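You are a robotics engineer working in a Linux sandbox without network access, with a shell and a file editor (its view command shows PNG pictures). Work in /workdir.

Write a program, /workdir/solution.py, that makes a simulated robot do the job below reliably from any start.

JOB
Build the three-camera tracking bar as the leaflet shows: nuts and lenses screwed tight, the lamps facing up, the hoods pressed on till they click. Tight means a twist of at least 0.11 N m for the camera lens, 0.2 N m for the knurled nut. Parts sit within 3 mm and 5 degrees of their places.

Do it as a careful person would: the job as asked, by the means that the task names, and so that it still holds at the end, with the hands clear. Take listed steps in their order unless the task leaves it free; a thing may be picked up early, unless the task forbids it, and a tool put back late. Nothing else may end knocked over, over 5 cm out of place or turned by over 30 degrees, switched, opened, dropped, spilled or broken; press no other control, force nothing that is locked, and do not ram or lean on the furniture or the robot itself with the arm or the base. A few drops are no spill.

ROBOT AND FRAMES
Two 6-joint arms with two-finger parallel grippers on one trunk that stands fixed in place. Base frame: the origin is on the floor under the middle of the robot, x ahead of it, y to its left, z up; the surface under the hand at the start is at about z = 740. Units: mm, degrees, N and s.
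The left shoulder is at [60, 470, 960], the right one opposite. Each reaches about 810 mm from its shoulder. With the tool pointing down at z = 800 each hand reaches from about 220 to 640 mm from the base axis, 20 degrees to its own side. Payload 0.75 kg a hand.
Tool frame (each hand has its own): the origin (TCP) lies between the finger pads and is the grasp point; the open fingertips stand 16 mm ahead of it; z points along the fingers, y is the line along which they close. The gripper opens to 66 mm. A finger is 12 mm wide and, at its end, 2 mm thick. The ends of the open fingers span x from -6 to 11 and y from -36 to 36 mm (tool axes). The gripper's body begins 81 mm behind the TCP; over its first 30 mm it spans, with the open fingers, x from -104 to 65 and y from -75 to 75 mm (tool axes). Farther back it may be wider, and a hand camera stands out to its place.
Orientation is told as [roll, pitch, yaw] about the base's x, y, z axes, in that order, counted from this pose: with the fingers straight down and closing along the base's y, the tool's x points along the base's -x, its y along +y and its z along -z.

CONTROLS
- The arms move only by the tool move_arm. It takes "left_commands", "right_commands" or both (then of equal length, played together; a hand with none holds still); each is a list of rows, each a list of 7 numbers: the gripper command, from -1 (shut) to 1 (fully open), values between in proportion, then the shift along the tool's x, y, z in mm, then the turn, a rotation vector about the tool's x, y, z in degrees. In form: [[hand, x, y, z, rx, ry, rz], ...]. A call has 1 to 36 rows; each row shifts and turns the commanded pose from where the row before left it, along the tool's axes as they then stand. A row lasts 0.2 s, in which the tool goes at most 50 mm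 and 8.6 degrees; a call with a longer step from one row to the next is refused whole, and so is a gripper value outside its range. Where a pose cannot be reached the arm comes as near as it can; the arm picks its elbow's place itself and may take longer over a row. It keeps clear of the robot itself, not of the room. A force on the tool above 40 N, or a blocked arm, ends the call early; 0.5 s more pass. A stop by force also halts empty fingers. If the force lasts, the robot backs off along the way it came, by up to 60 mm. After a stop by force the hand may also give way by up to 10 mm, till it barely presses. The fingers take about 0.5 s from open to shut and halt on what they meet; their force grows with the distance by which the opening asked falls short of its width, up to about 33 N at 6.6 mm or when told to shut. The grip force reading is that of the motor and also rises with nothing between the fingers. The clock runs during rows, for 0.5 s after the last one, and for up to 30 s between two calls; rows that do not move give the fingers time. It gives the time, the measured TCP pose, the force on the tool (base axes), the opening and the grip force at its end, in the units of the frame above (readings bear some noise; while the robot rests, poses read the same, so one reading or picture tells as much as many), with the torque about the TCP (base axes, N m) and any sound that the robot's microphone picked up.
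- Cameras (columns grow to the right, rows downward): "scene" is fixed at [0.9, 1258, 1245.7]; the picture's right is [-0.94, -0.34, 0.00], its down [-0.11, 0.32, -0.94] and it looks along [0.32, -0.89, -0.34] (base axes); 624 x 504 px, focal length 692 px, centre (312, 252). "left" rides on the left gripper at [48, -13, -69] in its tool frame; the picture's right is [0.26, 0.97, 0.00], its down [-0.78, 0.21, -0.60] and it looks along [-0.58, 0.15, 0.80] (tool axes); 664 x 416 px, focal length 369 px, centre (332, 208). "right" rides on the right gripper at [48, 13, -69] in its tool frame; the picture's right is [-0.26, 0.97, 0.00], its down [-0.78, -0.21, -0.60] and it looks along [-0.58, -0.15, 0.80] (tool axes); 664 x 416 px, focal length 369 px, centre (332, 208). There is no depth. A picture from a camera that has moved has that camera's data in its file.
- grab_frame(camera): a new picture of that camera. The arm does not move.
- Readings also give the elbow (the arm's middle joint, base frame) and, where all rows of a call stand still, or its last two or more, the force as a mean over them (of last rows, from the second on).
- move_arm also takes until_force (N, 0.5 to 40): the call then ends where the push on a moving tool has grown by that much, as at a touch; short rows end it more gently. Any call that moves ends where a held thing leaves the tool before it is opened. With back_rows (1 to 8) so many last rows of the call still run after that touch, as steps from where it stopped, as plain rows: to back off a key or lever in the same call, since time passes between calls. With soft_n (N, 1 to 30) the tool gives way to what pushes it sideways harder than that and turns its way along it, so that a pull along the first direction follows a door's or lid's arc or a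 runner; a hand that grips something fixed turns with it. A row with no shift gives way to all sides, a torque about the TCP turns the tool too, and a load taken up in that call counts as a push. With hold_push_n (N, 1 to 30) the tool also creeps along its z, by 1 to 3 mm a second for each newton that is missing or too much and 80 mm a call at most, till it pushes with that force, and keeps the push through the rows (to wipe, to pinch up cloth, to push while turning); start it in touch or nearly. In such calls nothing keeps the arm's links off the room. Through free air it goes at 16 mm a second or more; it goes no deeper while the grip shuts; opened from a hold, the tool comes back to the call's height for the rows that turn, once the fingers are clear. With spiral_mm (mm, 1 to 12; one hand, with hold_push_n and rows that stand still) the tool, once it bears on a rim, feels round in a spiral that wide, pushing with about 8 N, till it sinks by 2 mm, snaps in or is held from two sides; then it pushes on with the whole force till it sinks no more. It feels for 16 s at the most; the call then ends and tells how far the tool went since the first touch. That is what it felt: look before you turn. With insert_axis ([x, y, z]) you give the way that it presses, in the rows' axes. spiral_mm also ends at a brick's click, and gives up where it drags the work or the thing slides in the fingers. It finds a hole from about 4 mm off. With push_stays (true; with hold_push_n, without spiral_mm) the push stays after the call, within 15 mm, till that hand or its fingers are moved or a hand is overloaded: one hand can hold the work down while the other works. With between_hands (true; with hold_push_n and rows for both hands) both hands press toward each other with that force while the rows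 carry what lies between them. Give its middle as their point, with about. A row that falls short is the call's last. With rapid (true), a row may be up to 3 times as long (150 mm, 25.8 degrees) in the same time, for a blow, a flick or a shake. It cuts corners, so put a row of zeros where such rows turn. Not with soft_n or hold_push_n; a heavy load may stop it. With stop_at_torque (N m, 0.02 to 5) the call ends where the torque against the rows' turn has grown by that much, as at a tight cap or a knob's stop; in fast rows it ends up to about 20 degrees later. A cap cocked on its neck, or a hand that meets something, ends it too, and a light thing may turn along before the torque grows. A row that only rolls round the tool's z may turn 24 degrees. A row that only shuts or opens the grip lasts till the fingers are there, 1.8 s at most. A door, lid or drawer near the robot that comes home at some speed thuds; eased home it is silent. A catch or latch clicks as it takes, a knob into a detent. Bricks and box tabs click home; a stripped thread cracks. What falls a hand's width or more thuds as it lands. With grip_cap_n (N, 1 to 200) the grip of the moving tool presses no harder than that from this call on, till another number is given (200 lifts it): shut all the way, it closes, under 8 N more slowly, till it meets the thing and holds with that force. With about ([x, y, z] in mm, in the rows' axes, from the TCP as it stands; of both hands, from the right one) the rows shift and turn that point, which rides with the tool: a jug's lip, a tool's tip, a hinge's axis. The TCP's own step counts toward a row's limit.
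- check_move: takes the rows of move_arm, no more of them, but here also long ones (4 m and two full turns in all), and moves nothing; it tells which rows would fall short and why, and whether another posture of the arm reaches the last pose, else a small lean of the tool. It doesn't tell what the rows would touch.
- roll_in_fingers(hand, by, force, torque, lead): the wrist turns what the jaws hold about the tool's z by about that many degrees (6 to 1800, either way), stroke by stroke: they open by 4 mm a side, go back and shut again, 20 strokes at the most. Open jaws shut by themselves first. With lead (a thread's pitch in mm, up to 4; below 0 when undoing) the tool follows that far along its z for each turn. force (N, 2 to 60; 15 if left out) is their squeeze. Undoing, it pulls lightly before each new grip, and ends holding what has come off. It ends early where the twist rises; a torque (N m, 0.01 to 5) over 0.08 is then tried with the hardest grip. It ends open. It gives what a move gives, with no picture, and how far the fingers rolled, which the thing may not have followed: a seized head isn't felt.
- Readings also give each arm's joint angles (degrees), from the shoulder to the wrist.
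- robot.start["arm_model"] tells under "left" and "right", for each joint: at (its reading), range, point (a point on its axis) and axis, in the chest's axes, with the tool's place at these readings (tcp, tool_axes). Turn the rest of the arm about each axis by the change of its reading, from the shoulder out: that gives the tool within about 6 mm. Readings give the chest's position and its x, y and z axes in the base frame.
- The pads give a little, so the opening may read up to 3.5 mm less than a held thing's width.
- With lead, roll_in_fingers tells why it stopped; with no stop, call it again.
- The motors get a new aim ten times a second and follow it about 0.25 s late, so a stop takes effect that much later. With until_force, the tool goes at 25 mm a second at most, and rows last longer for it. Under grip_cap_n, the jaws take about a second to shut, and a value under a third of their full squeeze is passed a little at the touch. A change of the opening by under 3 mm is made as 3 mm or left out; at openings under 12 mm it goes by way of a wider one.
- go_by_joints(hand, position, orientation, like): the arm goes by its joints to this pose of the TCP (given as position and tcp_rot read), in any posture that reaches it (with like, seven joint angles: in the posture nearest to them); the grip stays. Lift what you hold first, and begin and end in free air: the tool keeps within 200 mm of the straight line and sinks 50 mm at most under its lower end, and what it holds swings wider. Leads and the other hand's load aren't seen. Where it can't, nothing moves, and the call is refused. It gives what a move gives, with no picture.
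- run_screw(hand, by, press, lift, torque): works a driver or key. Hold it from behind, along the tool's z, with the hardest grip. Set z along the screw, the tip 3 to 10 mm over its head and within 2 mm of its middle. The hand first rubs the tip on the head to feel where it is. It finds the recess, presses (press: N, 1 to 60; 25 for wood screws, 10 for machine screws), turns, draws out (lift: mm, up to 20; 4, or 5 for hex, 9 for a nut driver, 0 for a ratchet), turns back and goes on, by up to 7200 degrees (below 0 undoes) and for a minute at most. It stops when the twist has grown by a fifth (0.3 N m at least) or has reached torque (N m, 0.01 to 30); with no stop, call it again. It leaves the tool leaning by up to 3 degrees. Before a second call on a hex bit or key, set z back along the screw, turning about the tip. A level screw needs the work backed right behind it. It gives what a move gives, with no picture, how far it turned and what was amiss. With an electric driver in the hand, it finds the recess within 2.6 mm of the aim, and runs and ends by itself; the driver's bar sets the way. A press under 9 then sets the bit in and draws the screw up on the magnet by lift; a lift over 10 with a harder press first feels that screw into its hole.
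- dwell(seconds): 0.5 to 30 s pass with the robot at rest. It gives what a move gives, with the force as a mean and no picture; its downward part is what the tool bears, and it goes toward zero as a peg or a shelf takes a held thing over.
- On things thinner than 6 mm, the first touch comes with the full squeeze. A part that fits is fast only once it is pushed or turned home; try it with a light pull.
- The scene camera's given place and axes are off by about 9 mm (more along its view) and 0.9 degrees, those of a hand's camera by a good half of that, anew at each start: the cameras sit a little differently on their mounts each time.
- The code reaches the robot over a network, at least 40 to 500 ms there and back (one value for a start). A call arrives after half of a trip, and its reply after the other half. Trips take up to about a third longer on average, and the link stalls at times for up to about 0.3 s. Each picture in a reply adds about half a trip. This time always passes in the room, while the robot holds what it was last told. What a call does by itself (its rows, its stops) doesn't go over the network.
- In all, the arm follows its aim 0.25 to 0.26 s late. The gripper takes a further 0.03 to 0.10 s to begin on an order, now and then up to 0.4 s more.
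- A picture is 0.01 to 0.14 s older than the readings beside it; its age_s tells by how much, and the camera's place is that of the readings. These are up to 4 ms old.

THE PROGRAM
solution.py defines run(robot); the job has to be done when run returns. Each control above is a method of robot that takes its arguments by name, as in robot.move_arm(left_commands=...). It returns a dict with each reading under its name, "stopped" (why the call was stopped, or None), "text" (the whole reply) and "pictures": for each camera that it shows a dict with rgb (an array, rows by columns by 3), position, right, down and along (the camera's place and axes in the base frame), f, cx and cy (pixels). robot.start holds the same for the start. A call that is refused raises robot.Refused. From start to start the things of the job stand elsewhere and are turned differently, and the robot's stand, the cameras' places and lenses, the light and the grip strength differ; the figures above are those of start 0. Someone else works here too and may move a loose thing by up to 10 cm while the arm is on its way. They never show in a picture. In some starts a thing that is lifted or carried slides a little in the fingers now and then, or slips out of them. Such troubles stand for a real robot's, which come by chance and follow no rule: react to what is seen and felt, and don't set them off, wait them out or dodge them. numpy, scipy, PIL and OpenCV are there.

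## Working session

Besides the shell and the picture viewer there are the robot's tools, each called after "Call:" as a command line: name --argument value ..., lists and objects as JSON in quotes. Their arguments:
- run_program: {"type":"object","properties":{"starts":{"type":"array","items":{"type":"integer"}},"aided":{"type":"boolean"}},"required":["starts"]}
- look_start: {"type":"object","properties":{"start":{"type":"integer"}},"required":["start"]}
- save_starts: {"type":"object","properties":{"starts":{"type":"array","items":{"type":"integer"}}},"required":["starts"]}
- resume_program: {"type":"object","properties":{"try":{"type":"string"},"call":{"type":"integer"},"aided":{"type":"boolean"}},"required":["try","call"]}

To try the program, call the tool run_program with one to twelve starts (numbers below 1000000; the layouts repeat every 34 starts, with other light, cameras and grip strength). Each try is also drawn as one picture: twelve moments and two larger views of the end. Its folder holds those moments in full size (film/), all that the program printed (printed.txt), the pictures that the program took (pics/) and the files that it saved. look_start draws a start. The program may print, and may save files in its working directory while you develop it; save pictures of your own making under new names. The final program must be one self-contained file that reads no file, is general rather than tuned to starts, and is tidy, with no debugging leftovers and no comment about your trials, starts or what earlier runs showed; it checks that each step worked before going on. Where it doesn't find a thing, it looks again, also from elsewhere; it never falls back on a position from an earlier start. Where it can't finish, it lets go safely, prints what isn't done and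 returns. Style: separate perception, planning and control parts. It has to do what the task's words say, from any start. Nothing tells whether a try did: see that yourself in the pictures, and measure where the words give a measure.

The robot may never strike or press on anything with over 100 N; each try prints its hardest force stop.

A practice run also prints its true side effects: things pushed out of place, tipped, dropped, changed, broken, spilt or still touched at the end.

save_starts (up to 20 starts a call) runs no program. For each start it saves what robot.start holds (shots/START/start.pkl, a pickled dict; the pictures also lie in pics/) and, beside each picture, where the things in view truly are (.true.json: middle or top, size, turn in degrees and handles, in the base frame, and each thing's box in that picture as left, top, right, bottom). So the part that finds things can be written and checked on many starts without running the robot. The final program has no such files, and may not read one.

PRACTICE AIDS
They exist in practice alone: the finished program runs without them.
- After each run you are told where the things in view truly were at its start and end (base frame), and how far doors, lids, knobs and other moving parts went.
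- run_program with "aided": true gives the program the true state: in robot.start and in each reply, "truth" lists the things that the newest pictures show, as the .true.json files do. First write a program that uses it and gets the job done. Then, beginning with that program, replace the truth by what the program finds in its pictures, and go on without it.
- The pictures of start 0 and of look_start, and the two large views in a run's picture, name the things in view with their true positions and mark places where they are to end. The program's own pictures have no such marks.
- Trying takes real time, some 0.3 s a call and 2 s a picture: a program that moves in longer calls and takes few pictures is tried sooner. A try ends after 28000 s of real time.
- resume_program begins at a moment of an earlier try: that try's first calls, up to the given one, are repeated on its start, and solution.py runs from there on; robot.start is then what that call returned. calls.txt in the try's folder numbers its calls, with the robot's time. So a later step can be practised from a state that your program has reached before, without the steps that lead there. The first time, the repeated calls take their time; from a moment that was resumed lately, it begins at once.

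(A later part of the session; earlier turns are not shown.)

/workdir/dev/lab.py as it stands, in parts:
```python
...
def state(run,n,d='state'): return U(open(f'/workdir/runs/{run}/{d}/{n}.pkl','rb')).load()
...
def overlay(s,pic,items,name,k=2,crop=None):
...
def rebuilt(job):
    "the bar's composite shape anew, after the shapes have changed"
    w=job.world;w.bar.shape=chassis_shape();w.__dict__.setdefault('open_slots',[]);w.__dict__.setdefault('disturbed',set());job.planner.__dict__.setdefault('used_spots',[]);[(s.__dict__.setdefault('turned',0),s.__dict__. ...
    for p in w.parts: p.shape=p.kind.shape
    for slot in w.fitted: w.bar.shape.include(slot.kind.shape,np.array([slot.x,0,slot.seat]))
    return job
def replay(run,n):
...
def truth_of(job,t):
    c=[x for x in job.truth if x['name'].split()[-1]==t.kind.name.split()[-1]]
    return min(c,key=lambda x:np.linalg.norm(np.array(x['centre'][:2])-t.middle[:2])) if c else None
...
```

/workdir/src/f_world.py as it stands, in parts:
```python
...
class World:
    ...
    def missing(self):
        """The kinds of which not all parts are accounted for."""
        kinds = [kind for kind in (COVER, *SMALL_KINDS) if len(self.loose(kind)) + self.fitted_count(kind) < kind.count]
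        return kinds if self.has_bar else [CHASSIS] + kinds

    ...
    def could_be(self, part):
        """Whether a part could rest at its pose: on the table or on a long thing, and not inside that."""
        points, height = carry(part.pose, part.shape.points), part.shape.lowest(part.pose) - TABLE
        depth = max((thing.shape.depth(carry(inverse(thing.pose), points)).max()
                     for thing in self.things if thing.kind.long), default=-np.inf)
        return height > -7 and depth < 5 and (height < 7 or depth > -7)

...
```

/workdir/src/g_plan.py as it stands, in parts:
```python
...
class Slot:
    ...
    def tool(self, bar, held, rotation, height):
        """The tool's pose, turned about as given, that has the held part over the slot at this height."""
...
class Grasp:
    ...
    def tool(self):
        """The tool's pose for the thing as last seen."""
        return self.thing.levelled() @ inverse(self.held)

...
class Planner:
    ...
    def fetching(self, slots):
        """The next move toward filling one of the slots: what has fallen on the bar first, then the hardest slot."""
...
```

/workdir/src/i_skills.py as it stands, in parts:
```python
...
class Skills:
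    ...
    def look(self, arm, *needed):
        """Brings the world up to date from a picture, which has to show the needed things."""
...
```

```bash
cd /workdir && cat dev/m1.py dev/lab.py && diff -r backup/c13a src 2>/dev/null | grep -v pycache | head -150; ls backup/c13a
```

```text
"regression: replay every STEP-th look; report errors, losses, flips and wrong things vs truth"
from lab import *
pat,step=sys.argv[1],int(sys.argv[2]);runs=sys.argv[3:];cnt=0;T0=time.process_time();slow=[]
for run in runs:
    for n in looks(run,pat)[::step]:
        j0,*_=looked(run,n);b=[(t.kind.name,t.middle.round(),round(t.tilt)) for t in j0.world.things]
        t0=time.process_time();job,arm,needed,s,err,fits=replay(run,n);dt=time.process_time()-t0;cnt+=1
        if dt>2.5: slow.append((run[-2:],n,round(dt,1)))
        w=job.world;msg=[]
        if err: msg.append('ERR '+err)
        if len(w.things)<len(b): msg.append('LOST '+str([x[0] for x in b if not any(t.kind.name==x[0] and np.linalg.norm(t.middle-x[1])<20 for t in w.things)]))
        for t in w.parts:
            T=truth_of(job,t)
            if t.fresh and t.fit is not None and T:
                d=np.linalg.norm(t.middle-T['centre']);e=abs(t.tilt-T['tilt'])
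                if t.kind is HOOD: e=min(e,abs(180-e))
                if d>14 or e>12: msg.append(f"BAD {t.kind.name} d{d:.0f} tilt {t.tilt:.0f}/{T['tilt']} sup {t.fit.support:.2f} dist {t.fit.distance:.0f}")
        if msg: print(run[4:],n,msg,flush=True)
print(cnt,'looks',round((time.process_time()-T0)/cnt,2),'s each; slow',slow)
"offline access to saved job states"
import sys,pickle,json,glob,os,time;sys.path.insert(0,os.environ.get('SRC','/workdir/src'))
from j_job import *
import j_job
from PIL import Image
np.set_printoptions(precision=1,suppress=True,linewidth=220)
SH={k.name:k for k in (CHASSIS,COVER,*SMALL_KINDS)};SH.update({k.name+'.s':k.shape for k in list(SH.values())})
class U(pickle.Unpickler):
    def persistent_load(s,k): return None if k=='robot' else getattr(j_job,k[6:]) if k.startswith('class ') else SH[k]
def state(run,n,d='state'): return U(open(f'/workdir/runs/{run}/{d}/{n}.pkl','rb')).load()
def shot(path):
    s=json.load(open(path+'.json'));s['rgb']=np.array(Image.open(path+'.png').convert('RGB'));return s
def picture(arm,s):
    arm.joints=arm.chain.nearest(camera_pose(s)@inverse(arm.calibration.given_mount),arm.posture(camera_pose(s)@inverse(arm.calibration.given_mount)))
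    return Picture(s,arm.pose@arm.calibration.mount,finger_hulls(arm.pose,arm.opening))
def overlay(s,pic,items,name,k=2,crop=None):
    im=cv2.resize(s['rgb'][...,::-1],None,fx=k,fy=k,interpolation=cv2.INTER_CUBIC);back=inverse(pic.pose)
    for shape,pose,hid in items:
        e=Edges(pic,shape,back@pose,[(a,back@b) for a,b in hid])
        if not len(e.pixels): continue
        o,c=e.match(3)
        for p,ok in zip(e.pixels,(abs(o)<1.3)&(c>.3)): cv2.circle(im,tuple(np.round(((p+.5)*k-.5)*16).astype(int)),20,(0,255,255) if ok else (255,0,255),-1,cv2.LINE_AA,4)
    if crop: im=im[crop[1]*k:crop[3]*k,crop[0]*k:crop[2]*k]
    cv2.imwrite(name,im)
def looked(run,n):
    "job, arm, needed, shot, picture of a logged look (state from just before it)"
    job,arm,needed=state(run,n,'looks');s,truth=pickle.load(open(f'/workdir/runs/{run}/looks/s{n}.pkl','rb'))
    class R:
        def grab_frame(_,camera): return {'pictures':{camera:s}}
    job.rig.robot=R();job.truth=truth
    return job,arm,needed,s
def rebuilt(job):
    "the bar's composite shape anew, after the shapes have changed"
    w=job.world;w.bar.shape=chassis_shape();w.__dict__.setdefault('open_slots',[]);w.__dict__.setdefault('disturbed',set());job.planner.__dict__.setdefault('used_spots',[]);[(s.__dict__.setdefault('turned',0),s.__dict__.setdefault('slack',3),s.__dict__.setdefault('filled',0),s.__dict__.setdefault('leeway',7)) for s in sum(job.steps,[])]
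    for p in w.parts: p.shape=p.kind.shape
    for slot in w.fitted: w.bar.shape.include(slot.kind.shape,np.array([slot.x,0,slot.seat]))
    return job
def replay(run,n):
    job,arm,needed,s=looked(run,n);rebuilt(job);fits=[]
    import f_world,i_skills,e_finding
    def spy(*a,**k):
        f=e_finding.sight(*a,**k);fits.append(f);return f
    f_world.sight=i_skills.sight=spy;err=None
    try: job.skills.look(arm,*needed)
    except Setback as e: err=str(e)
    for t in job.world.things: t.fit=next((f for f in fits if f.pose is t.pose),None)
    return job,arm,needed,s,err,fits
def truth_of(job,t):
    c=[x for x in job.truth if x['name'].split()[-1]==t.kind.name.split()[-1]]
    return min(c,key=lambda x:np.linalg.norm(np.array(x['centre'][:2])-t.middle[:2])) if c else None
def looks(run,pattern=''):
    import re
    return [int(n) for n,rest in re.findall(r'look (\d+) \w (.*)',open(f'/workdir/runs/{run}/out.txt').read()) if re.search(pattern,rest)]
diff -r backup/c13a/c_vision.py src/c_vision.py
13c13,16
< NEAR, FAR, STEEP, SHALLOW, UNDER = (1, 0, 0), (-1, 0, 0), (0, 1, 0.45), (0, -1, -0.45), (0, -1, 0.45)
---
> 
> # When an edge counts: on the near or far half of a circle, or in a view from above, from not above, or from under it.
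> ALWAYS, NEAR, FAR = (0, 0, 0), (1, 0, 0), (-1, 0, 0)
> STEEP, SHALLOW, UNDER = (0, 1, 0.45), (0, -1, -0.45), (0, -1, 0.45)
101c104
<     def _add(self, points, tangents, inwards, cues, facings=0.0):
---
>     def _add(self, points, tangents, inwards, cues, facings):
108c111
<     def line(self, a, b, inward, cue=None, outline="same", gap=2.5):
---
>     def line(self, a, b, inward, cue=None, outline="same", gap=2.5, only=ALWAYS):
112c115
<         self._add(a + part * (b - a), unit(b - a), unit(inward), self._cues(cue, outline, count))
---
>         self._add(a + part * (b - a), unit(b - a), unit(inward), self._cues(cue, outline, count), (0, 0, *only[1:]))
127,128c130
<     def circle(self, diameter, z, cue=None, at=(0, 0), slope=0.0, outline="same", count=40, hole=False, only=(0, 0, 0)):
<         """With only, just its NEAR or its FAR half counts, or just a STEEP or a SHALLOW view, or one from UNDER it."""
---
>     def circle(self, diameter, z, cue=None, at=(0, 0), slope=0.0, outline="same", count=40, hole=False, only=ALWAYS):
diff -r backup/c13a/d_parts.py src/d_parts.py
51c51,53
<     shape.solid(Box(33.6, 0, 28.2))
---
>     for size in ((33.6, 29.4), (29.4, 33.6)):
>         shape.solid(Box(size, 0, 28.2))
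>         shape.uprights(size, 1.5, 27.5, (ANY, 1, FAINT), only=SHALLOW)
56c58,59
<     shape.circle(12.9, 37, (GLASS, 1))
---
>     shape.rectangle(33.6, 0.2, (ANY, 1), corner=3, slope=1, outline=None, only=SHALLOW)
>     shape.circle(12.9, 37, (GLASS, 1), only=STEEP)
57a61,62
>     shape.circle(18, 35.9, slope=-1, count=24, only=SHALLOW)
>     shape.barrel(19.8, 30.5, 35.5, count=5)
diff -r backup/c13a/f_world.py src/f_world.py
19a20,24
>     def footprint(self):
>         """The point under its middle at the height of the chassis's floor, as a list of points."""
>         return np.r_[self.middle[:2], TABLE + 8][None]
> 
>     @property
81a87,90
>     def has_bar(self):
>         return self.bar.pose is not None
> 
>     @property
83c92,97
<         return ([] if self.bar.pose is None else [self.bar]) + self.parts
---
>         return [self.bar] * self.has_bar + self.parts
> 
>     @property
>     def strays(self):
>         """The loose parts that are on the bar."""
>         return [part for part in self.parts if self.bar.distance(part.footprint) < 0.1]
93,94c107,108
<         return [CHASSIS] * (self.bar.pose is None) + [kind for kind in (COVER, *SMALL_KINDS)
<                                                       if len(self.loose(kind)) + self.fitted_count(kind) < kind.count]
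---
>         kinds = [kind for kind in (COVER, *SMALL_KINDS) if len(self.loose(kind)) + self.fitted_count(kind) < kind.count]
>         return kinds if self.has_bar else [CHASSIS] + kinds
117,118c131,132
<         for part in self.parts if thing is self.bar else ():
<             if part is not held and part.shape.lowest(part.pose) > TABLE + 7 and thing.distance(part.middle[None]) < 25:
---
>         for part in self.strays if thing is self.bar else ():
>             if part is not held:
135c149
<         if self.bar.pose is None:
---
>         if not self.has_bar:
155c169
<             if kind in self.disturbed and kind in self.missing() and self.bar.pose is not None:
---
>             if kind in self.disturbed and kind in self.missing() and self.has_bar:
169c183
<         for slot in self.open_slots if self.bar.pose is not None else ():
---
>         for slot in self.open_slots if self.has_bar else ():
254c268
<             gone = self.colour_share(picture, thing) < 0.12
---
>             gone = self.colour_share(picture, thing) < 0.12 or not self.could_be(thing)
diff -r backup/c13a/g_plan.py src/g_plan.py
368,372c368,378
<         """The next move toward filling one of the slots, the hardest first."""
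<         parts = self.world.loose(slots[0].kind)
<         if parts[0].kind is COVER:
<             return self.fetching_cover(parts[0], slots[0])
<         slot = max(slots, key=lambda slot: abs(slot.x) / 100 + min(span(self.server(slot), part.middle) for part in parts))
---
>         """The next move toward filling one of the slots: what has fallen on the bar first, then the hardest slot."""
>         world, kind = self.world, slots[0].kind
>         move = self.clearing([part for part in world.strays if part.kind not in (kind, COVER)], [world.bar])
>         if move or kind is COVER:
>             return move or self.fetching_cover(world.loose(COVER)[0], slots[0])
>         parts = [part for part in world.strays if part.kind is kind][:1]
>         if parts:
>             slot = min(slots, key=lambda slot: parts[0].distance(slot.pose(world.bar)[None, :3, 3]))
>         else:
>             parts = world.loose(kind)
>             slot = max(slots, key=lambda slot: abs(slot.x) / 100 + min(span(self.server(slot), part.middle) for part in parts))
421c427
<             gaps = [twin.distance(np.r_[part.middle[:2], TABLE + 8][None])[0] - part.radius for twin in sweep]
---
>             gaps = [twin.distance(part.footprint)[0] - part.radius for twin in sweep]
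diff -r backup/c13a/i_skills.py src/i_skills.py
29a30
>         had_bar = self.world.has_bar
30a32,33
>         if had_bar and not self.world.has_bar:
>             raise Setback("the chassis is not where it was")
diff -r backup/c13a/j_job.py src/j_job.py
81,82c81,82
<                   if bar.pose is not None and slot.holds(bar, part) and not slot.perches(bar, part)]
<         if holder and bar.pose is not None:
---
>                   if world.has_bar and slot.holds(bar, part) and not slot.perches(bar, part)]
>         if holder and world.has_bar:
92,93c92,93
<         elif bar.pose is None or not world.loose(kind):
<             raise Stuck(f"no {'chassis' if bar.pose is None else kind.name} is found")
---
>         elif not (world.has_bar and world.loose(kind)):
>             raise Stuck(f"no {kind.name if world.has_bar else 'chassis'} is found")
a_geometry.py
b_kinematics.py
c_vision.py
d_parts.py
e_finding.py
f_world.py
g_plan.py
h_arm.py
head.txt
i_skills.py
j_job.py
```

```bash
cd /workdir && cat src/h_arm.py; cat dev/simplan.py
```

```text
from g_plan import *
# ======================================================================================
# Control: the arms
# ======================================================================================

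ROW_SHIFT, ROW_TURN, ROW_ROLL, ROWS_PER_CALL = 46.0, 8.0, 23.9, 36
FRICTION_BAND = np.radians([0.33, 0.62, 0.36, 0.08, 0.03, 0.1])       # how far each joint trails its aim
STIFFNESS = np.degrees([1200, 3600, 3300, 1200, 1200, 500])           # of each joint, N mm per radian
FULL_GRIP = 200
SHOULDER = 1                 # of the joints
SIDEWAYS = [0, 1, 5]         # of a six-vector: what leaves the height and the tilt alone


class Setback(Exception):
    """A step did not go as planned; the job looks again and tries anew."""


def eased(length):
    """Fractions of a way that takes length rows at full speed, with a gentle start and end."""
    count = max(2, int(np.ceil(length)) + 3)
    speeds = np.minimum(np.minimum(np.arange(count) + 1.0, np.arange(count, 0, -1) - 0.5) / 2.5, 1.0)
    return np.cumsum(speeds) / speeds.sum()


def rows_between(a, b, speed=ROW_SHIFT, swing=ROW_TURN):
    step = step_of(inverse(a) @ b)
    return max(np.linalg.norm(step[:3]) / speed, np.degrees(np.linalg.norm(step[3:])) / swing)


class Arm:
    """One arm with its hand and camera. Poses are true poses: the calibration is applied here.

    A joint only moves once its aim leads it by more than its friction band, so every move is
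    planned as a path of joint angles, one for each row, and each joint's aim is put ahead by that band.
    """

    def __init__(self, rig, side):
        start = rig.robot.start
        self.rig, self.side, self.sign = rig, side, 1 if side == "left" else -1
        self.chain = Chain(start["arm_model"][side], frame(np.transpose(start["chest axes"]), start["chest position"]))
        self.read(start)
        mount = inverse(self.chain.pose(self.joints)) @ camera_pose(start["pictures"][side])
        self.calibration = Calibration(self.chain, mount)
        self.aim, self.grip = self.joints, FULL_OPENING
        self.load, self.held = None, None        # the part carried, and its pose in the tool frame
        self.jams = 0                            # stops by force since it was taken

    def read(self, reply):
        told = frame(orientation(*reply[self.side + "_tcp_rot"]), reply[self.side + "_position"])
        self.joints = self.chain.nearest(told, self.chain.angles(reply[self.side + "_joint angles"]))
        self.opening = reply[self.side + "_opening"]
        self.twist = -told[:3, 2] @ reply[self.side + "_moment"]

    @property
    def pose(self):
        return self.calibration.tool(self.joints)

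    @property
    def other(self):
        return self.rig.arms[self.sign > 0]

    @property
    def focus(self):
        """The point of the tool frame that has to be exact: the foot of the part carried, else the TCP."""
        return self.held[:3, 3] if self.load else np.zeros(3)

    @property
    def jacobian(self):
        """How the joints move the focus and turn the tool."""
        pose, jacobian = self.chain.pose_and_jacobian(self.joints + self.calibration.offsets)
        jacobian[:3] += np.cross(jacobian[3:].T, pose[:3, :3] @ self.focus).T
        return jacobian

    def gap(self, goal):
        """The shift of the focus and the turn, in the base's axes, that take the tool to a pose."""
        now = self.pose
        return np.r_[carry(goal, self.focus) - carry(now, self.focus), rotvec_of(goal[:3, :3] @ now[:3, :3].T)]

    def posture(self, pose):
        joints = self.chain.posture(pose)
        return None if joints is None else joints - self.calibration.offsets

    def joints_for(self, pose, near):
        return self.chain.nearest(pose, near + self.calibration.offsets) - self.calibration.offsets

    def look(self):
        shot = self.rig.robot.grab_frame(camera=self.side)["pictures"][self.side]
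        self.joints = self.chain.nearest(camera_pose(shot) @ inverse(self.calibration.given_mount), self.joints)
        hulls = [hull for arm in self.rig.arms for hull in finger_hulls(arm.pose, arm.opening)]
        return Picture(shot, self.pose @ self.calibration.mount, hulls + [carry(self.other.pose, HAND_HULL)])

    # Paths and rows

    def line(self, joints, goal, speed=ROW_SHIFT, swing=ROW_TURN):
        path, start = [joints], self.calibration.tool(joints)
        for part in eased(rows_between(start, goal, speed, swing)):
            path.append(self.joints_for(between(start, goal, part), path[-1]))
        return path[1:]

    def arc(self, start, goal, speed):
        marks = [self.chain.pose(joints) for joints in np.linspace(start, goal, 9)]
        length = 8 * max(rows_between(a, b, speed) for a, b in zip(marks, marks[1:]))
        return [start + part * (goal - start) for part in eased(length)]

    def aims(self, path):
        """The aims that draw the joints along a path against their friction."""
        lead, passed, aims = np.clip(self.aim - self.joints, -FRICTION_BAND, FRICTION_BAND), self.joints, []
        for joints in path:
            moves = np.abs(joints - passed) > np.radians(0.03)
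            lead = np.where(moves, np.sign(joints - passed) * FRICTION_BAND, lead)
            passed = np.where(moves, joints, passed)
            aims.append(joints + lead)
        return aims

    def play(self, aims, **options):
        steps, before = [], self.chain.pose(self.aim)
        for aim in aims:
            pose = self.chain.pose(aim)
            marks = [between(before, pose, part) for part in np.linspace(0, 1, int(rows_between(before, pose, 49, 8.5)) + 2)]
            steps += [step_of(inverse(a) @ b) for a, b in zip(marks, marks[1:])]
            before = pose
        stopped = self.send([(*step[:3], *np.degrees(step[3:])) for step in steps], aims[-1], **options)
        if stopped:
            raise Setback(stopped)

    def send(self, steps, aim, **options):
        """Sends the steps that lead to this aim, and returns why they were stopped, if they were."""
        rows = np.c_[np.full(len(steps), 2 * self.grip / FULL_OPENING - 1), steps].tolist()
        for first in range(0, len(rows), ROWS_PER_CALL):
            stopped = self.rig.move(**{self.side + "_commands": rows[first:first + ROWS_PER_CALL]}, **options)
            if stopped:
                self.aim, self.jams = self.joints, self.jams + ("force on the tool" in stopped)
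                return stopped
        self.aim = aim
        return None

    def follow(self, path, free=True):
        """Goes along a path. In free air no joint then is farther from its aim than its band."""
        self.play(self.aims(path + path[-1:]))
        if free:
            self.aim = self.joints + np.clip(self.aim - self.joints, -FRICTION_BAND, FRICTION_BAND)

    # Moves

    def glide(self, goal, speed=ROW_SHIFT, swing=ROW_TURN, free=True):
        self.follow(self.line(self.joints, goal, speed, swing), free)

    def wrist_step(self, x, y, yaw):
        """The turn of the wrist's joints that shifts the tool sideways and turns it about the vertical."""
        return np.r_[np.zeros(3), np.linalg.lstsq(self.jacobian[SIDEWAYS, 3:], (x, y, yaw), rcond=None)[0]]

    def settle(self, goal, within=0.5, tries=5):
        """Brings the tool to a nearby pose. The big joints move in jerks, so the wrist does the last bit."""
        for _ in range(tries):
            gap, jacobian = self.gap(goal), self.jacobian
            step = self.wrist_step(*gap[SIDEWAYS])
            left = gap - jacobian @ step
            if abs(left[2]) > 2.5 or np.linalg.norm(left[3:]) > np.radians(1.1):
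                step = self.joints_for(goal, self.joints) - self.joints
            elif np.linalg.norm(gap[:2]) < within and abs(gap[5]) < np.radians(0.7 * within):
                return
            length = rows_between(self.pose, self.calibration.tool(self.joints + 0.85 * step), 5, 2) - 1
            self.follow([self.joints + 0.85 * part * step for part in eased(length)])

    def sink(self, goal, stride, force):
        """Lowers the tool to a pose under it by the shoulder alone, while the wrist keeps it over that pose.

        It stops where it is held up with about that force. True if it has got there.
        """
        heights = [np.inf] * 3
        for _ in range(30):
            gap, jacobian = self.gap(goal), self.jacobian
            lever, lead = -jacobian[2, SHOULDER], self.aim[SHOULDER] - self.joints[SHOULDER]
            push = max(0.0, lead - FRICTION_BAND[SHOULDER]) * STIFFNESS[SHOULDER] / lever
            if gap[2] > -1.2 or push > force or heights[-3] + gap[2] < 0.7:
                break
            heights.append(-gap[2])
            step = np.eye(6)[SHOULDER] * min(stride if push < 2 else 3, max(2, 0.5 - gap[2])) / lever
            step += self.wrist_step(*(gap - jacobian @ step * (0.7 if push < 2 else 0.3))[SIDEWAYS])
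            aim = self.joints + step + np.sign(step) * FRICTION_BAND - push * jacobian[2] / STIFFNESS
            self.ease_to(aim, 3 + int(stride / 5))
        return self.gap(goal)[2] > -2.2

    def haul(self, goal):
        """Drags what the fingers hold to a pose, and pulls harder for as long as it lags."""
        self.glide(goal, speed=12, swing=1.5, free=False)
        for _ in range(4):
            lag = self.gap(goal)[:3] * (1, 1, 0)
            if np.linalg.norm(lag) < 3:
                return
            step = self.joints_for(moved(self.pose, unit(lag) * min(12, np.linalg.norm(lag))), self.joints) - self.joints
            self.ease_to(self.aim + 0.9 * step, 5)

    def ease_to(self, aim, rows):
        self.play([self.aim + part * (aim - self.aim) for part in np.arange(1, rows + 1) / rows])

    def pressing_aim(self, force):
        """The aim at which the tool, held up where it is, pushes straight down with that force."""
        torques = -force * self.jacobian[2]
        return self.joints + torques / STIFFNESS + FRICTION_BAND * np.clip(torques / (60 * force), -1, 1)

    def press(self, force):
        self.ease_to(self.pressing_aim(force), 5)

    def wiggle(self, goal, force, radius, lever):
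        """Presses and feels round the place over a pose for a hole, turning to and fro by as much at that lever."""
        aim = self.pressing_aim(force) + self.wrist_step(*self.gap(goal)[SIDEWAYS].clip(-3, 3))
        angles = np.linspace(0, 4 * np.pi, 17)
        sizes = radius * np.minimum(1, np.minimum(angles, angles[::-1]) / 1.5)
        self.play([aim + size * self.wrist_step(np.cos(angle), np.sin(angle), np.sin(2.5 * angle) / lever)
                   for angle, size in zip(angles, sizes)])

    def relax(self):
        """Takes the push off the tool."""
        self.play([(self.aim + self.joints) / 2, self.joints])

    @property
    def roll(self):
        """The last joint's angle in degrees, counted the way that screws in."""
        return self.chain.handedness * np.degrees(self.joints[5])

    def roll_to(self, angle, rate=ROW_ROLL, **options):
        """Turns the last joint to this roll. True if it was stopped."""
        by = angle - self.chain.handedness * np.degrees(self.aim[5])
        count = int(abs(by) / rate) + 1
        steps = [(0, 0, 0, 0, 0, by / count)] * count + [(0,) * 6]
        return bool(self.send(steps, np.r_[self.aim[:5], self.chain.handedness * np.radians(angle)], **options))

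    def open_to(self, opening):
        self.grip = min(opening, FULL_OPENING)
        self.play([self.aim] * 3)

    def close(self, force=FULL_GRIP):
        self.grip = 0.0
        self.play([self.aim] * 5, grip_cap_n=force)


class Rig:
    """The robot with both of its arms, and whether its microphone has heard a part click home."""

    def __init__(self, robot):
        self.robot, self.clicked = robot, False
        self.arms = Arm(self, "left"), Arm(self, "right")

    def move(self, **arguments):
        try:
            reply = self.robot.move_arm(**arguments)
        except self.robot.Refused as refusal:
            raise Setback(f"a move was refused: {refusal}") from refusal
        for arm in self.arms:
            arm.read(reply)
        self.clicked |= any(line.startswith("heard") and ("snap" in line or "click" in line)
                            for line in reply["text"].splitlines())
        return reply["stopped"] or next((name for name in reply if "out of reach" in name), None)
"offline: run the job's planning on the true layouts with ideal skills"
import os,sys;sys.path.insert(0,"/workdir/dev");os.chdir("/workdir")
from dv import *
from j_job import *
from layouts import things
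KINDS={'chassis':CHASSIS,'cover':COVER,'camera':CAMERA,'nut':NUT,'lens':LENS,'ring':RING,'hood':HOOD}
class FakeRobot:
    def __init__(s,n): s.start=pickle.load(open(f'shots/{n}/start.pkl','rb'))
class Fake:
    def __init__(s,job): s.j=job;s.w=job.world;s.log=[];s.grasp=None;s.holder=None
    def make(s,m):
        s.grasp=g=m.grasp
        if m.drags: s.drag(g,m.tool@g.held)
        elif m.slot: s.insert(g.arm,m.slot,m.tool[:3,:3])
        else: s.put_down(g.arm,m.tool)
    def tag(s,g): return f'{g.thing.kind.name[-4:]}{g.arm.side[0].upper()}{g.lean}'+(f't{g.twist}' if g.twist else '')
    def insert(s,arm,slot,R):
        g=s.grasp;g.thing.pose=slot.tool(s.w.bar,g.held,R,slot.landing)@g.held;s.log.append('I:'+s.tag(g))
    def put_down(s,arm,tool):
        g=s.grasp;p=g.thing;a=p.middle;ly=p.lying;p.pose=tool@g.held;p.pose=p.settled()
        s.log.append(('R:' if ly and not p.lying else 'S:')+s.tag(g)+f'({a[0]:.0f},{a[1]:.0f}>{p.middle[0]:.0f},{p.middle[1]:.0f})')
    def drag(s,g,end): g.thing.pose=end;s.log.append('D:'+s.tag(g)+f'>{end[0,3]:.0f},{end[1,3]:.0f}')
    def fasten(s,part,slot):
        a=s.j.planner.server(slot);o=slot.pose(s.w.bar,slot.grip+35)[:3,3];assert a.chain.stretch(frame(hand_axes(0),o))<592
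def make(n):
    job=Job(FakeRobot(n));job.skills=Fake(job);w=job.world
    for t in things(n):
        k=KINDS.get(t['name'].split()[-1])
        if k is CHASSIS: w.bar.pose=truepose(t)
        elif k: w.add(Thing(k,truepose(t)),None)
    job.views_left=0;job.search=lambda:setattr(job,'views_left',0)
    return job
if __name__=='__main__':
    for n in map(int,sys.argv[1:]):
        job=make(n);t0=time.time();res='ok'
        import signal
        def alarm(*a): raise KeyboardInterrupt('time')
        signal.signal(signal.SIGALRM,alarm);signal.alarm(25)
        try: job.build()
        except (Stuck,KeyboardInterrupt,TypeError) as e: res='STUCK '+str(e)
        signal.alarm(0);L=job.skills.log
        if res!='ok': print('   left',[(p.kind.name[-4:],*p.middle[:2].round().tolist(),round(heading(p.pose[:3,2 if p.lying else 0]))) for p in job.world.parts],'nx',job.world.nearest_x)
        print(n,res,len(L),f'{time.time()-t0:.0f}s',[k.name for k in job.world.missing()],' '.join(L[:30]) if os.environ.get('V') or res!='ok' else ''.join(l[0] for l in L),flush=True)
```

```bash
cd /workdir/dev && ls ../runs | grep -E '^03[58]' | tr '\n' ' '; R=$(ls ../runs | grep -E '^038' | tr '\n' ' '); (timeout 560 python m1.py 'camera' 2 $R > /tmp/m1_new.txt 2>&1 &) ; SRC=/workdir/backup/c13a timeout 560 python m1.py 'camera' 2 $R > /tmp/m1_old.txt 2>&1; sleep 15; echo NEW; cat /tmp/m1_new.txt | cut -c1-250; echo OLD; cat /tmp/m1_old.txt | cut -c1-250
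```

```text
035_start60 035_start67 035_start69 035_start70 035_start71 035_start72 035_start74 035_start76 035_start77 035_start78 035_start80 035_start81 038_start148 038_start149 038_start150 038_start151 038_start152 038_start153 038_start154 038_start155 038_start156 038_start157 NEW
start149 109 ['ERR the camera is not seen where it should be']
start149 252 ['BAD camera d5 tilt 165/90 sup 0.67 dist 100']
start149 256 ['ERR the camera is not seen where it should be', "LOST ['camera']"]
start149 260 ['BAD camera d10 tilt 180/90 sup 0.71 dist 106']
98 looks 0.4 s each; slow []
OLD
start149 109 ['ERR the camera is not seen where it should be']
start149 252 ['BAD camera d6 tilt 166/90 sup 0.75 dist 100']
start149 256 ['BAD camera d5 tilt 169/90 sup 0.76 dist 104']
start149 260 ['BAD camera d10 tilt 180/90 sup 0.87 dist 106']
98 looks 0.39 s each; slow []
```

```bash
cd /workdir && grep -n -v '^ *$' runs/038_start149/out.txt | sed -n '1,400p' | grep -v '^.*settle' | awk 'NR>20' | cut -c1-190 | head -110; cat dev/p4.py
```

```text
21:== call 27 t 72 real 110 step camera x3 missing ['lamp ring', 'lens']
22:    + new ring s0.00 [ 342.2 -321.9  745. ] y-5.1 t0.0 |T [347.0, -325.0, 745.0] y33.0 t0
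23:    look 30 r 
24:== call 30 t 80 real 120 step camera x3 missing ['lens']
25:    look 32 r 
26:== call 32 t 85 real 129 step camera x3 missing ['lens']
27:    + new lens s0.00 [333.4 310.3 753.8] y-60.6 t90.0 |T [340.0, 312.0, 754.0] y-61.0 t90
28:    look 35 l 
29:== call 35 t 92 real 138 step camera x3 missing []
30:  MOVE left chassis [439.4  58.  748.2] lean 0 twist 0.0 yaw -3 -> drag [437.   40.  748.2] yaw -0
31:    look 37 l chassis s0.93 [439.6  56.9 747.5] y87.2 t0.2 |T [445.0, 57.0, 770.0] y-93.0 t0
33:      sink True [159.4  -4.4  29.4] F [-3.1  2.7  5.8]
34:    taken open 40.5 off [-0.3 -0.3  0.7] F [-1.7  2.4  6.9]
35:    look 46 l 
36:== call 46 t 115 real 168 step camera x3 missing []
37:  MOVE left camera [308.2 173.7 759.1] lean 0 twist 0 yaw -52 -> down [323.2  40.  758.5] yaw -60
38:    look 48 l camera s0.97 [306.7 174.9 758.7] y36.1 t0.2 |T [311.0, 174.0, 758.0] y126.0 t0
40:      sink True [128.6 128.8  33.5] [128.9 128.6  31.5] F [-1.7  2.7  3. ]
41:    taken open 33.0 off [-0.7  0.5  1.1] F [ 0.7 -1.   5.2]
42:    look 54 l camera s0.83 [324.1  40.1 780.4] y30.6 t0.2 |T [327.0, 41.0, 783.0] y120.0 t0
43:      press 3 [ -2.7 116.1  -0.8] -> [ -2.5 116.4  -1.3] F [-0.7  1.5  7.9]
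44:    look 60 l 
45:== call 60 t 147 real 206 step camera x3 missing []
46:  MOVE right camera [321.1  42.4 759.2] lean 10 twist 0 yaw 30 -> ('slot', -160.0) [ 438.6 -116.9  769.3] yaw 0
47:    look 63 r camera s0.98 [320.3  41.1 758.3] y30.0 t0.2 |T [326.0, 42.0, 758.0] y120.0 t0
49:      sink True [  0.  114.9  32.7] F [ 5.6 12.2 -3.9]
50:    taken open 33.0 off [ 0.1 -0.1  0.7] F [ 5.6 10.4 -0.7]
51:    look 71 r chassis s0.80 [439.3  42.7 748.5] y89.6 t0.1 |T [443.0, 42.0, 770.0] y-90.0 t0 ; camera s1.00 [ 435.5 -116.5  801.3] y-0.4 t0.6 |T [440.0, -117.0, 801.0] y90.0 t1
52:         rel [-158.9    2.7   42.2] tilt 0.5 yaw -0.03 T [-159.     1.9] 42.0 held [ 7.2 -0.  31.5] open 33.0
54:    look 73 r chassis s0.81 [439.1  42.4 748.4] y90.0 t0.1 |T [443.0, 42.0, 770.0] y-90.0 t0 ; camera s1.00 [ 438.9 -117.5  788.5] y-0.4 t0.4 |T [443.0, -118.0, 788.0] y90.0 t0
55:         rel [-159.8   -0.    29.4] tilt 0.3 yaw -0.38 T [-160.    -0.1] 30.0 held [ 7.1 -0.  31.5] open 33.0
56:      sink True [-159.8   -0.    29.4] [-159.8   -0.1   26.7] [-160.5    0.6   23.7] [-160.4    0.4   20.7] [-159.9   -0.2   17.6] [-160.1   -0.2   17.4] [-160.     0.3   13.5] F [-5.3 -4
57:      sink True [-160.     0.3   13.5] [-160.1    0.6   10.6] F [-5.4 -3.8  2.4]
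58:      press 4 [-160.1    0.6   10.6] -> [-159.7    0.1   10.2] F [-2.2 -1.   7.3]
59:    look 82 r chassis s0.82 [438.5  42.3 748.2] y90.1 t0.2 |T [443.0, 42.0, 770.0] y-90.0 t0 ; camera s1.00 [ 439.2 -117.4  769.4] y0.5 t0.3 |T [443.0, -118.0, 770.0] y91.0 t0
60:         rel [-159.7   -0.4   10.4] tilt 0.5 yaw 0.34 T [-160.     0.4] 11.0 held [ 6.9  0.2 31.6] open 33.0
61:    look 86 r chassis s0.87 [438.9  42.5 748.5] y89.9 t0.2 |T [443.0, 42.0, 770.0] y-90.0 t0 ; camera s1.00 [ 438.3 -117.3  770.4] y0.2 t0.1 |T [443.0, -118.0, 769.0] y91.0 t0
62:         rel [-159.8    0.5   11.4] tilt 0.3 yaw 0.24 T [-160.    -0.2] 11.0
63:== call 86 t 203 real 273 step camera x3 missing []
64:== call 86 t 203 real 273 step camera x2 missing []
65:  MOVE left camera [424.1 440.5 756.6] lean 0 twist 0 yaw -3 -> ('slot', 160.0) [439.1 202.4 771.1] yaw -0
66:    look 89 l camera s0.92 [425.6 441.3 758.3] y-2.0 t0.1 |T [431.0, 442.0, 758.0] y178.0 t0
68:      sink True [399.1  10.6  27.2] F [0.2 0.5 1.6]
69:    taken open 33.0 off [0.6 0.5 1.5] F [2.5 1.5 3.9]
70:      !! 94 [] stopped in row 24 (left hand): the held thing left the tool; the commanded pose is now the measured 
71:  SETBACK <run_path>.Setback: stopped in row 24 (left hand): the held thing left the tool; the commanded pose is now the measured one
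72:== call 94 t 228 real 300 step camera x2 missing ['camera']
73:    + new camera s0.00 [445.6 197.8 763. ] y2.1 t14.4 |T [443.0, 202.0, 773.0] y180.0 t17
74:    look 96 l 
75:== call 96 t 232 real 309 step camera x2 missing []
76:  MOVE left camera [534.  368.9 759.5] lean 0 twist 0 yaw -26 -> ('slot', 160.0) [439.1 202.4 771.1] yaw -0
77:    look 98 l camera s0.95 [536.5 370.8 758.7] y63.2 t0.3 |T [542.0, 371.0, 758.0] y-117.0 t0
79:      sink True [ 326.6 -101.1   26.8] F [ 1.1 -1.   2.5]
80:    taken open 33.0 off [-0.6 -0.   2.6] F [ 0.3 -0.3  3.6]
81:    look 103 l chassis s0.77 [437.6  41.7 747.7] y90.2 t0.2 |T [443.0, 42.0, 770.0] y-90.0 t0 ; camera s0.99 [442.9 200.9 811.8] y90.0 t1.3 |T [443.0, 201.0, 773.0] y-180.0 t17
82:         rel [159.2  -6.2  53. ] tilt 1.5 yaw -0.15 T [159.   -0.5] 11.0 held [ 4.3 -0.2 28.8] open 33.0
84:    look 109 l chassis s0.75 [432.9  42.4 748.2] y91.1 t0.0 |T [439.0, 43.0, 770.0] y-89.0 t0 ; camera(stale) s0.00 [437.  203.  786.7] y90.4 t0.5 |T [435.0, 202.0, 773.0] y-178.0 t17
85:         rel [160.6  -7.   27.6] tilt 0.6 yaw -0.67 T [159.    0.9] 10.0 held [ 4.3 -0.2 28.8] open 32.2
86:  SETBACK <run_path>.Setback: the camera is not seen where it should be
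87:== call 110 t 270 real 363 step camera x2 missing []
88:    look 112 l camera(stale) s0.00 [495.8 374.9 747.9] y63.0 t7.9 |T [513.0, 367.0, 765.0] y-122.0 t46
89:      press 3 [326.7 -97.2 -12.5] -> [326.9 -98.  -12.8] F [ 0.3 -0.2 17.9]
90:    look 118 l 
91:== call 118 t 287 real 388 step camera x2 missing []
92:  MOVE left camera [525.7 373.9 758.1] lean 0 twist 0 yaw 60 -> ('slot', 160.0) [429.8 202.4 770.1] yaw 1
93:    look 120 l camera s0.99 [524.4 371.1 758.1] y58.6 t0.3 |T [530.0, 374.0, 758.0] y-121.0 t0
95:      sink True [ 329.5 -100.4   32.4] [ 329.6 -100.1   30.8] F [-3.  -0.1  3.1]
96:    taken open 33.0 off [0.2 0.4 0.8] F [-1.  -0.6  1.7]
97:    - gone chassis lost
98:    look 126 l chassis lost ; camera s1.00 [433.1 204.3 802.3] y0.9 t0.5 |T [439.0, 205.0, 802.0] y-179.0 t1
99:  SETBACK <run_path>.Setback: the chassis is not seen where it should be
100:== call 127 t 311 real 417 step camera x2 missing ['chassis']
101:    + new chassis s0.00 [423.2  44.  747.9] y93.9 t0.2 |T [430.0, 44.0, 770.0] y-86.0 t0
102:    look 130 r 
103:== call 130 t 321 real 432 step camera x2 missing []
104:    look 133 l camera s0.98 [522.3 374.4 780.1] y60.3 t0.1 |T [528.0, 377.0, 780.0] y-120.0 t0
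105:      press 3 [ 323.8 -121.4   -1.5] -> [ 323.3 -122.9   -1.6] F [ 9.  -1.5  7.8]
106:    look 139 l 
107:== call 139 t 343 real 460 step camera x2 missing []
108:  MOVE left camera [522.2 374.  758.4] lean 0 twist 0 yaw -119 -> ('slot', 160.0) [412.3 203.5 770.4] yaw 4
109:    look 141 l camera s0.80 [525.4 375.2 757.9] y62.0 t0.1 |T [528.0, 377.0, 758.0] y-119.0 t0
111:      sink True [ 320.5 -117.3   27.2] F [-3.7  1.4  2.3]
112:    taken open 33.0 off [-0.   0.5  2. ] F [ 2.6 -0.9  3.9]
113:    look 150 l chassis s0.85 [423.7  43.9 748.3] y94.0 t0.1 |T [430.0, 44.0, 770.0] y-86.0 t0 ; camera s1.00 [416.7 205.1 802.8] y-176.5 t0.6 |T [423.0, 206.0, 802.0] y4.0 t1
114:         rel [161.4  -4.2  43.6] tilt 0.8 yaw -0.49 T [162.1  -4.3] 44.0 held [ 4.6 -0.3 28.3] open 33.0
116:    look 154 l chassis s0.89 [423.5  44.  748.4] y93.8 t0.2 |T [430.0, 44.0, 770.0] y-86.0 t0 ; camera s0.99 [412.7 203.6 786.1] y-175.9 t0.0 |T [418.0, 204.0, 786.0] y4.0 t0
117:         rel [160.    0.2  27. ] tilt 0.2 yaw 0.28 T [160.4   1.3] 27.0 held [ 4.6 -0.3 28.3] open 33.0
118:      sink True [160.    0.2  27. ] [159.7   0.4  24. ] [159.5   0.3  21.4] [159.8   0.1  17.8] [159.7   0.1  15.1] F [-0.2 -2.   2.6]
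119:      sink True [159.7   0.1  15.1] [159.6   0.2  10.8] F [-0.2  0.   4.1]
120:      press 4 [159.6   0.2  10.8] -> [159.5   0.1  10.6] F [ 3.7 -3.1 12.5]
121:    look 161 l chassis s0.85 [423.6  43.7 747.5] y93.8 t0.3 |T [430.0, 44.0, 770.0] y-86.0 t0 ; camera s0.97 [412.9 203.3 769.6] y-175.9 t0.3 |T [418.0, 204.0, 770.0] y4.0 t0
122:         rel [160.    0.1  10.6] tilt 0.5 yaw 0.28 T [160.4   1.3] 11.0 held [ 4.4 -0.2 28.4] open 33.0
123:    look 165 l chassis s0.85 [423.4  44.  748.4] y93.9 t0.2 |T [430.0, 44.0, 770.0] y-86.0 t0 ; camera s0.99 [412.1 203.3 770.9] y-175.9 t0.1 |T [419.0, 204.0, 769.0] y4.0 t0
124:         rel [159.7   0.3  11.8] tilt 0.4 yaw 0.21 T [160.4   0. ] 11.0
125:== call 165 t 398 real 530 step camera x2 missing []
126:== call 165 t 398 real 530 step camera x1 missing []
127:  MOVE right hood [337.3 -62.5 758.2] lean 0 twist 0 yaw 60 -> down [ 533.2 -360.   757.4] yaw 20
128:    look 168 r hood s0.00 [336.7 -63.2 758.1] y1.4 t0.1 |T [342.0, -63.0, 758.0] y-17.0 t0
130:      sink True [-97.5  93.1  32.6] F [ 5.1  9.5 -4. ]
131:    taken open 53.0 off [-0.3  0.1 -0.8] F [ 3.6  3.9 -0.3]
132:    look 176 r hood s0.92 [ 529.2 -357.   777.3] y-39.2 t1.4 |T [534.0, -358.0, 777.0] y-59.0 t1
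133:      press 3 [-409.2  -81.5    1.4] -> [-409.1  -82.1    1.2] F [ 0.2 -0.8  8.1]
134:    look 182 r 
135:== call 182 t 442 real 585 step camera x1 missing []
136:  MOVE right nut [ 355.3 -161.2  748.7] lean 0 twist 0 yaw 45 -> down [ 398.2 -420.   748. ] yaw 0
137:    look 184 r nut s0.00 [ 356.8 -162.4  748.3] y8.3 t0.1 |T [362.0, -163.0, 748.0] y171.0 t0
139:      sink True [-198.6   79.    22.5] [-198.9   80.2   19.9] F [-2.  -2.   1.8]
140:    taken open 25.8 off [0.6 0.8 1.9] F [0.  0.5 3.3]
141:    look 192 r nut(stale) s0.00 [ 397.2 -418.1  774. ] y-37.0 t0.7 |T [404.0, -418.0, 774.0] y126.0 t1
142:      press 3 [-461.3   59.5   -0.3] -> [-461.4   59.3   -0.5] F [ 1.2 -0.1  9.6]
"replay looks and show the fit of the needed small part (overlay montage)"
from lab import *
run=sys.argv[1];ims=[]
for n in map(int,sys.argv[2:]):
    j0,_,nd,_=looked(run,n);b=nd[-1] if nd else None
    job,arm,needed,s,err,fits=replay(run,n);t=needed[-1];T=truth_of(job,t);pic=arm.look()
    print(n,err,'from',b.middle,round(b.tilt),'->',t.middle,f'y{heading(t.pose[:3,2]):.0f} t{t.tilt:.0f}',t.fit and f's{t.fit.support:.2f} n{t.fit.count:.0f} share {t.fit.share:.2f}','T',T['centre'],T['tilt'],[(round(f.support,2),round(f.count)) for f in fits if np.linalg.norm(f.pose[:3,3]-t.middle)<40][:6])
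    c=pic.pixels_of(t.middle).round().astype(int);x,y=np.clip(c[0]-110,0,444),np.clip(c[1]-100,0,216)
    overlay(s,pic,[(t.shape,t.pose,[])],'/tmp/o.png',crop=(x,y,x+220,y+200));ims.append(cv2.imread('/tmp/o.png'))
ims+=[0*ims[0]]*(-len(ims)%4);cv2.imwrite('/workdir/view/m.png',np.vstack([np.hstack(ims[i:i+4]) for i in range(0,len(ims),4)]))
```

```bash
cd /workdir && sed -n '143,260p' runs/038_start149/out.txt | grep -v 'sink\|press\|rel ' | cut -c1-200 | head -60; cd dev; cat > q1.py <<'E'
from lab import *
run=sys.argv[1]
for n in map(int,sys.argv[2:]):
    job=rebuilt(state(run,n));w=job.world
    print(n,'strays',[(p.kind.name,p.middle,round(p.tilt)) for p in w.strays] if w.has_bar else None,'missing',[k.name for k in w.missing()],'open',[(s.kind.name,s.x) for s in w.open_slots])
    m=job.planner.fetching(w.open_slots)
    print('   ',m and (m.grasp.arm.side,m.grasp.thing.kind.name,m.grasp.thing.middle,m.grasp.lean,m.slot and m.slot.x,m.drags,m.tool[:3,3]))
E
ls ../runs/038_start149/state | sort -n | tr '\n' ' '; python q1.py 038_start149 96 118 165
```

```text
    look 198 r 
== call 198 t 481 real 634 step camera x1 missing []
  MOVE left chassis [426.   43.8 748.1] lean 0 twist 0.0 yaw 4 -> drag [391.1  41.5 748.7] yaw 7
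    look 201 l chassis s0.93 [423.7  44.  747.6] y93.9 t0.1 |T [430.0, 44.0, 770.0] y-86.0 t0
      settle 1 calls [-0.8  0.4 -0.1]
    taken open 40.5 off [ 1.  -0.   0.1] F [1.6 0.5 3.3]
    - gone camera(stale) s0.00 [445.6 197.8 763. ] y2.1 t14.4 |T [380.0, 203.0, 769.0] y10.0 t0
    look 210 l 
== call 210 t 508 real 670 step camera x1 missing ['camera']
    + new camera s0.00 [435.6 320.7 752.3] y-101.6 t92.5 |T [439.0, 316.0, 757.0] y167.0 t90
    look 212 l 
== call 212 t 514 real 678 step camera x1 missing []
  MOVE left chassis [402.5  45.3 747.5] lean 0 twist 0.0 yaw 10 -> drag [407.   40.  747.5] yaw 0
    look 214 l chassis s0.92 [402.2  45.4 747.5] y100.0 t0.1 |T [408.0, 46.0, 770.0] y-80.0 t0
      settle 0 calls [ 1.   0.6 -0.2]
    taken open 40.5 off [-1.2  0.1  0.3] F [ 0.3 -1.4  4.5]
    look 225 l 
== call 225 t 543 real 719 step camera x1 missing []
  MOVE left camera [435.6 320.7 752.3] lean 0 twist 0 yaw -102 -> down [383.2 400.  756.8] yaw -20
    look 227 l camera s0.95 [436.2 313.2 753.4] y-102.0 t90.0 |T [439.0, 316.0, 757.0] y167.0 t90
      settle 4 calls [-0.2  0.7 -1.5]
    taken open 33.0 off [0.8 1.7 1. ] F [ 1.7 -2.1  0.4]
    look 236 l camera s0.91 [382.  400.2 787.7] y-20.0 t90.5 |T [386.0, 401.0, 788.0] y-110.0 t89
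    look 242 l 
== call 242 t 584 real 766 step camera x1 missing []
  MOVE left camera [384.9 399.8 756.7] lean -30 twist 0 yaw -19 -> down [383.2 400.  762.2] yaw -60
    look 244 l camera s1.00 [377.  402.4 757.4] y160.7 t90.0 |T [389.0, 400.0, 757.0] y-109.0 t90
  SETBACK <run_path>.Setback: the camera lies otherwise than planned for
== call 244 t 589 real 772 step camera x1 missing []
  MOVE left camera [377.  402.4 757.4] lean 0 twist 0 yaw -19 -> down [383.2 400.  756.8] yaw -40
    look 246 l camera s0.95 [383.6 400.1 758.5] y-19.1 t90.0 |T [389.0, 400.0, 757.0] y-109.0 t90
  SETBACK <run_path>.Setback: the camera lies otherwise than planned for
== call 246 t 593 real 777 step camera x1 missing []
  MOVE left camera [383.6 400.1 758.5] lean -20 twist 0 yaw -19 -> down [383.2 400.  763.9] yaw -60
    look 248 l camera s0.85 [384.6 404.4 756. ] y-110.2 t163.3 |T [389.0, 400.0, 757.0] y-109.0 t90
  SETBACK <run_path>.Setback: the camera lies otherwise than planned for
== call 248 t 596 real 782 step camera x1 missing []
  MOVE left camera [384.6 404.4 756. ] lean 45 twist 0 yaw -110 -> down [383.2 400.  760.2] yaw -260
    look 250 l camera s0.83 [388.  402.3 759.2] y65.5 t15.0 |T [389.0, 400.0, 757.0] y-109.0 t90
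  SETBACK <run_path>.Setback: the camera lies otherwise than planned for
== call 250 t 605 real 790 step camera x1 missing []
  MOVE left camera [388.  402.3 759.2] lean -30 twist 0 yaw 66 -> down [383.2 400.  760.6] yaw -260
    look 252 l camera s0.75 [385.6 403.  761.5] y-113.4 t166.3 |T [389.0, 400.0, 757.0] y-109.0 t90
  SETBACK <run_path>.Setback: the camera lies otherwise than planned for
== call 252 t 614 real 802 step camera x1 missing []
  MOVE left camera [385.6 403.  761.5] lean 45 twist 0 yaw -112 -> down [383.2 400.  759. ] yaw -260
    look 254 l camera s0.94 [387.  403.7 759.8] y68.2 t17.0 |T [389.0, 400.0, 757.0] y-109.0 t90
  SETBACK <run_path>.Setback: the camera lies otherwise than planned for
== call 254 t 623 real 811 step camera x1 missing []
  MOVE left camera [387.  403.7 759.8] lean -20 twist 0 yaw 69 -> down [383.2 400.  760.9] yaw -20
    look 256 l camera s0.76 [384.7 401.9 759.3] y-110.7 t169.5 |T [389.0, 400.0, 757.0] y-109.0 t90
  SETBACK <run_path>.Setback: the camera lies otherwise than planned for
== call 256 t 632 real 821 step camera x1 missing []
  MOVE left camera [384.7 401.9 759.3] lean 45 twist 0 yaw -110 -> down [383.2 400.  758.4] yaw -260
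    look 258 l camera s0.95 [389.3 409.  756.1] y-110.1 t171.5 |T [389.0, 400.0, 757.0] y-109.0 t90
  SETBACK <run_path>.Setback: the camera lies otherwise than planned for
== call 258 t 641 real 830 step camera x1 missing []
  MOVE left camera [389.3 409.  756.1] lean -40 twist 0 yaw -20 -> down [383.2 400.  757.6] yaw -60
    look 260 l camera s0.87 [381.2 400.5 751.3] y-109.4 t180.0 |T [389.0, 400.0, 757.0] y-109.0 t90
      settle 0 calls [-0.7  0.9 -0.5]
22.pkl 24.pkl 27.pkl 30.pkl 32.pkl 35.pkl 46.pkl 60.pkl 86.pkl 94.pkl 96.pkl 110.pkl 118.pkl 127.pkl 130.pkl 139.pkl 165.pkl 182.pkl 198.pkl 210.pkl 212.pkl 225.pkl 242.pkl 244.pkl 246.pkl 248.pkl 250.pkl 252.pkl 254.pkl 256.pkl 258.pkl 271.pkl 96 strays [('camera', array([445.6, 197.8, 763. ]), 14)] missing [] open [('camera', 0.0), ('camera', 160.0)]
    ('right', 'hood', array([337.3, -62.5, 758.2]), 0, None, False, array([ 536.5, -358.8,  771.2]))
118 strays [('camera', array([445.6, 197.8, 763. ]), 14)] missing [] open [('camera', 0.0), ('camera', 160.0)]
    ('right', 'hood', array([337.3, -62.5, 758.2]), 0, None, False, array([ 536.5, -358.8,  771.2]))
165 strays [('camera', array([445.6, 197.8, 763. ]), 14)] missing [] open [('camera', 0.0)]
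    ('right', 'hood', array([337.3, -62.5, 758.2]), 0, None, False, array([ 536.5, -358.8,  771.2]))
```

```bash
cd /workdir/dev; cat > q2.py <<'E'
from lab import *
run=sys.argv[1];ims=[]
for n in map(int,sys.argv[2:]):
    job,arm,needed,s,err,fits=replay(run,n);w=job.world;pic=arm.look()
    for t in w.parts:
        if t.fresh and t.kind.name.startswith(os.environ.get('K','')):
            T=truth_of(job,t);print(n,err,t.kind.name,t.middle,f't{t.tilt:.0f} from {t.seen_from:.0f}','T',T and (T['centre'],T['tilt']),'could',w.could_be(t))
    overlay(s,pic,[(t.shape,t.pose,[]) for t in w.parts if t.fresh],'/tmp/o.png',k=1);ims.append(cv2.imread('/tmp/o.png'))
ims+=[0*ims[0]]*(-len(ims)%2);cv2.imwrite('/workdir/view/m.png',np.vstack([np.hstack(ims[i:i+2]) for i in range(0,len(ims),2)]))
E
K=cam python q2.py 038_start149 96 212 227 244 246 248
```

```text
96 None camera [435.6 206.5 768.3] t161 from 316 T ([443.0, 202.0, 773.0], 17) could True
212 None camera [435.6 320.7 752.3] t93 from 369 T ([439.0, 316.0, 757.0], 90) could True
227 None camera [436.7 315.3 757.6] t90 from 103 T ([439.0, 316.0, 757.0], 90) could True
244 None camera [384.1 399.8 754.9] t90 from 107 T ([389.0, 400.0, 757.0], 90) could True
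246 None camera [383.3 400.1 758.4] t90 from 102 T ([389.0, 400.0, 757.0], 90) could True
248 None camera [385.3 399.4 759.1] t90 from 106 T ([389.0, 400.0, 757.0], 90) could True
```

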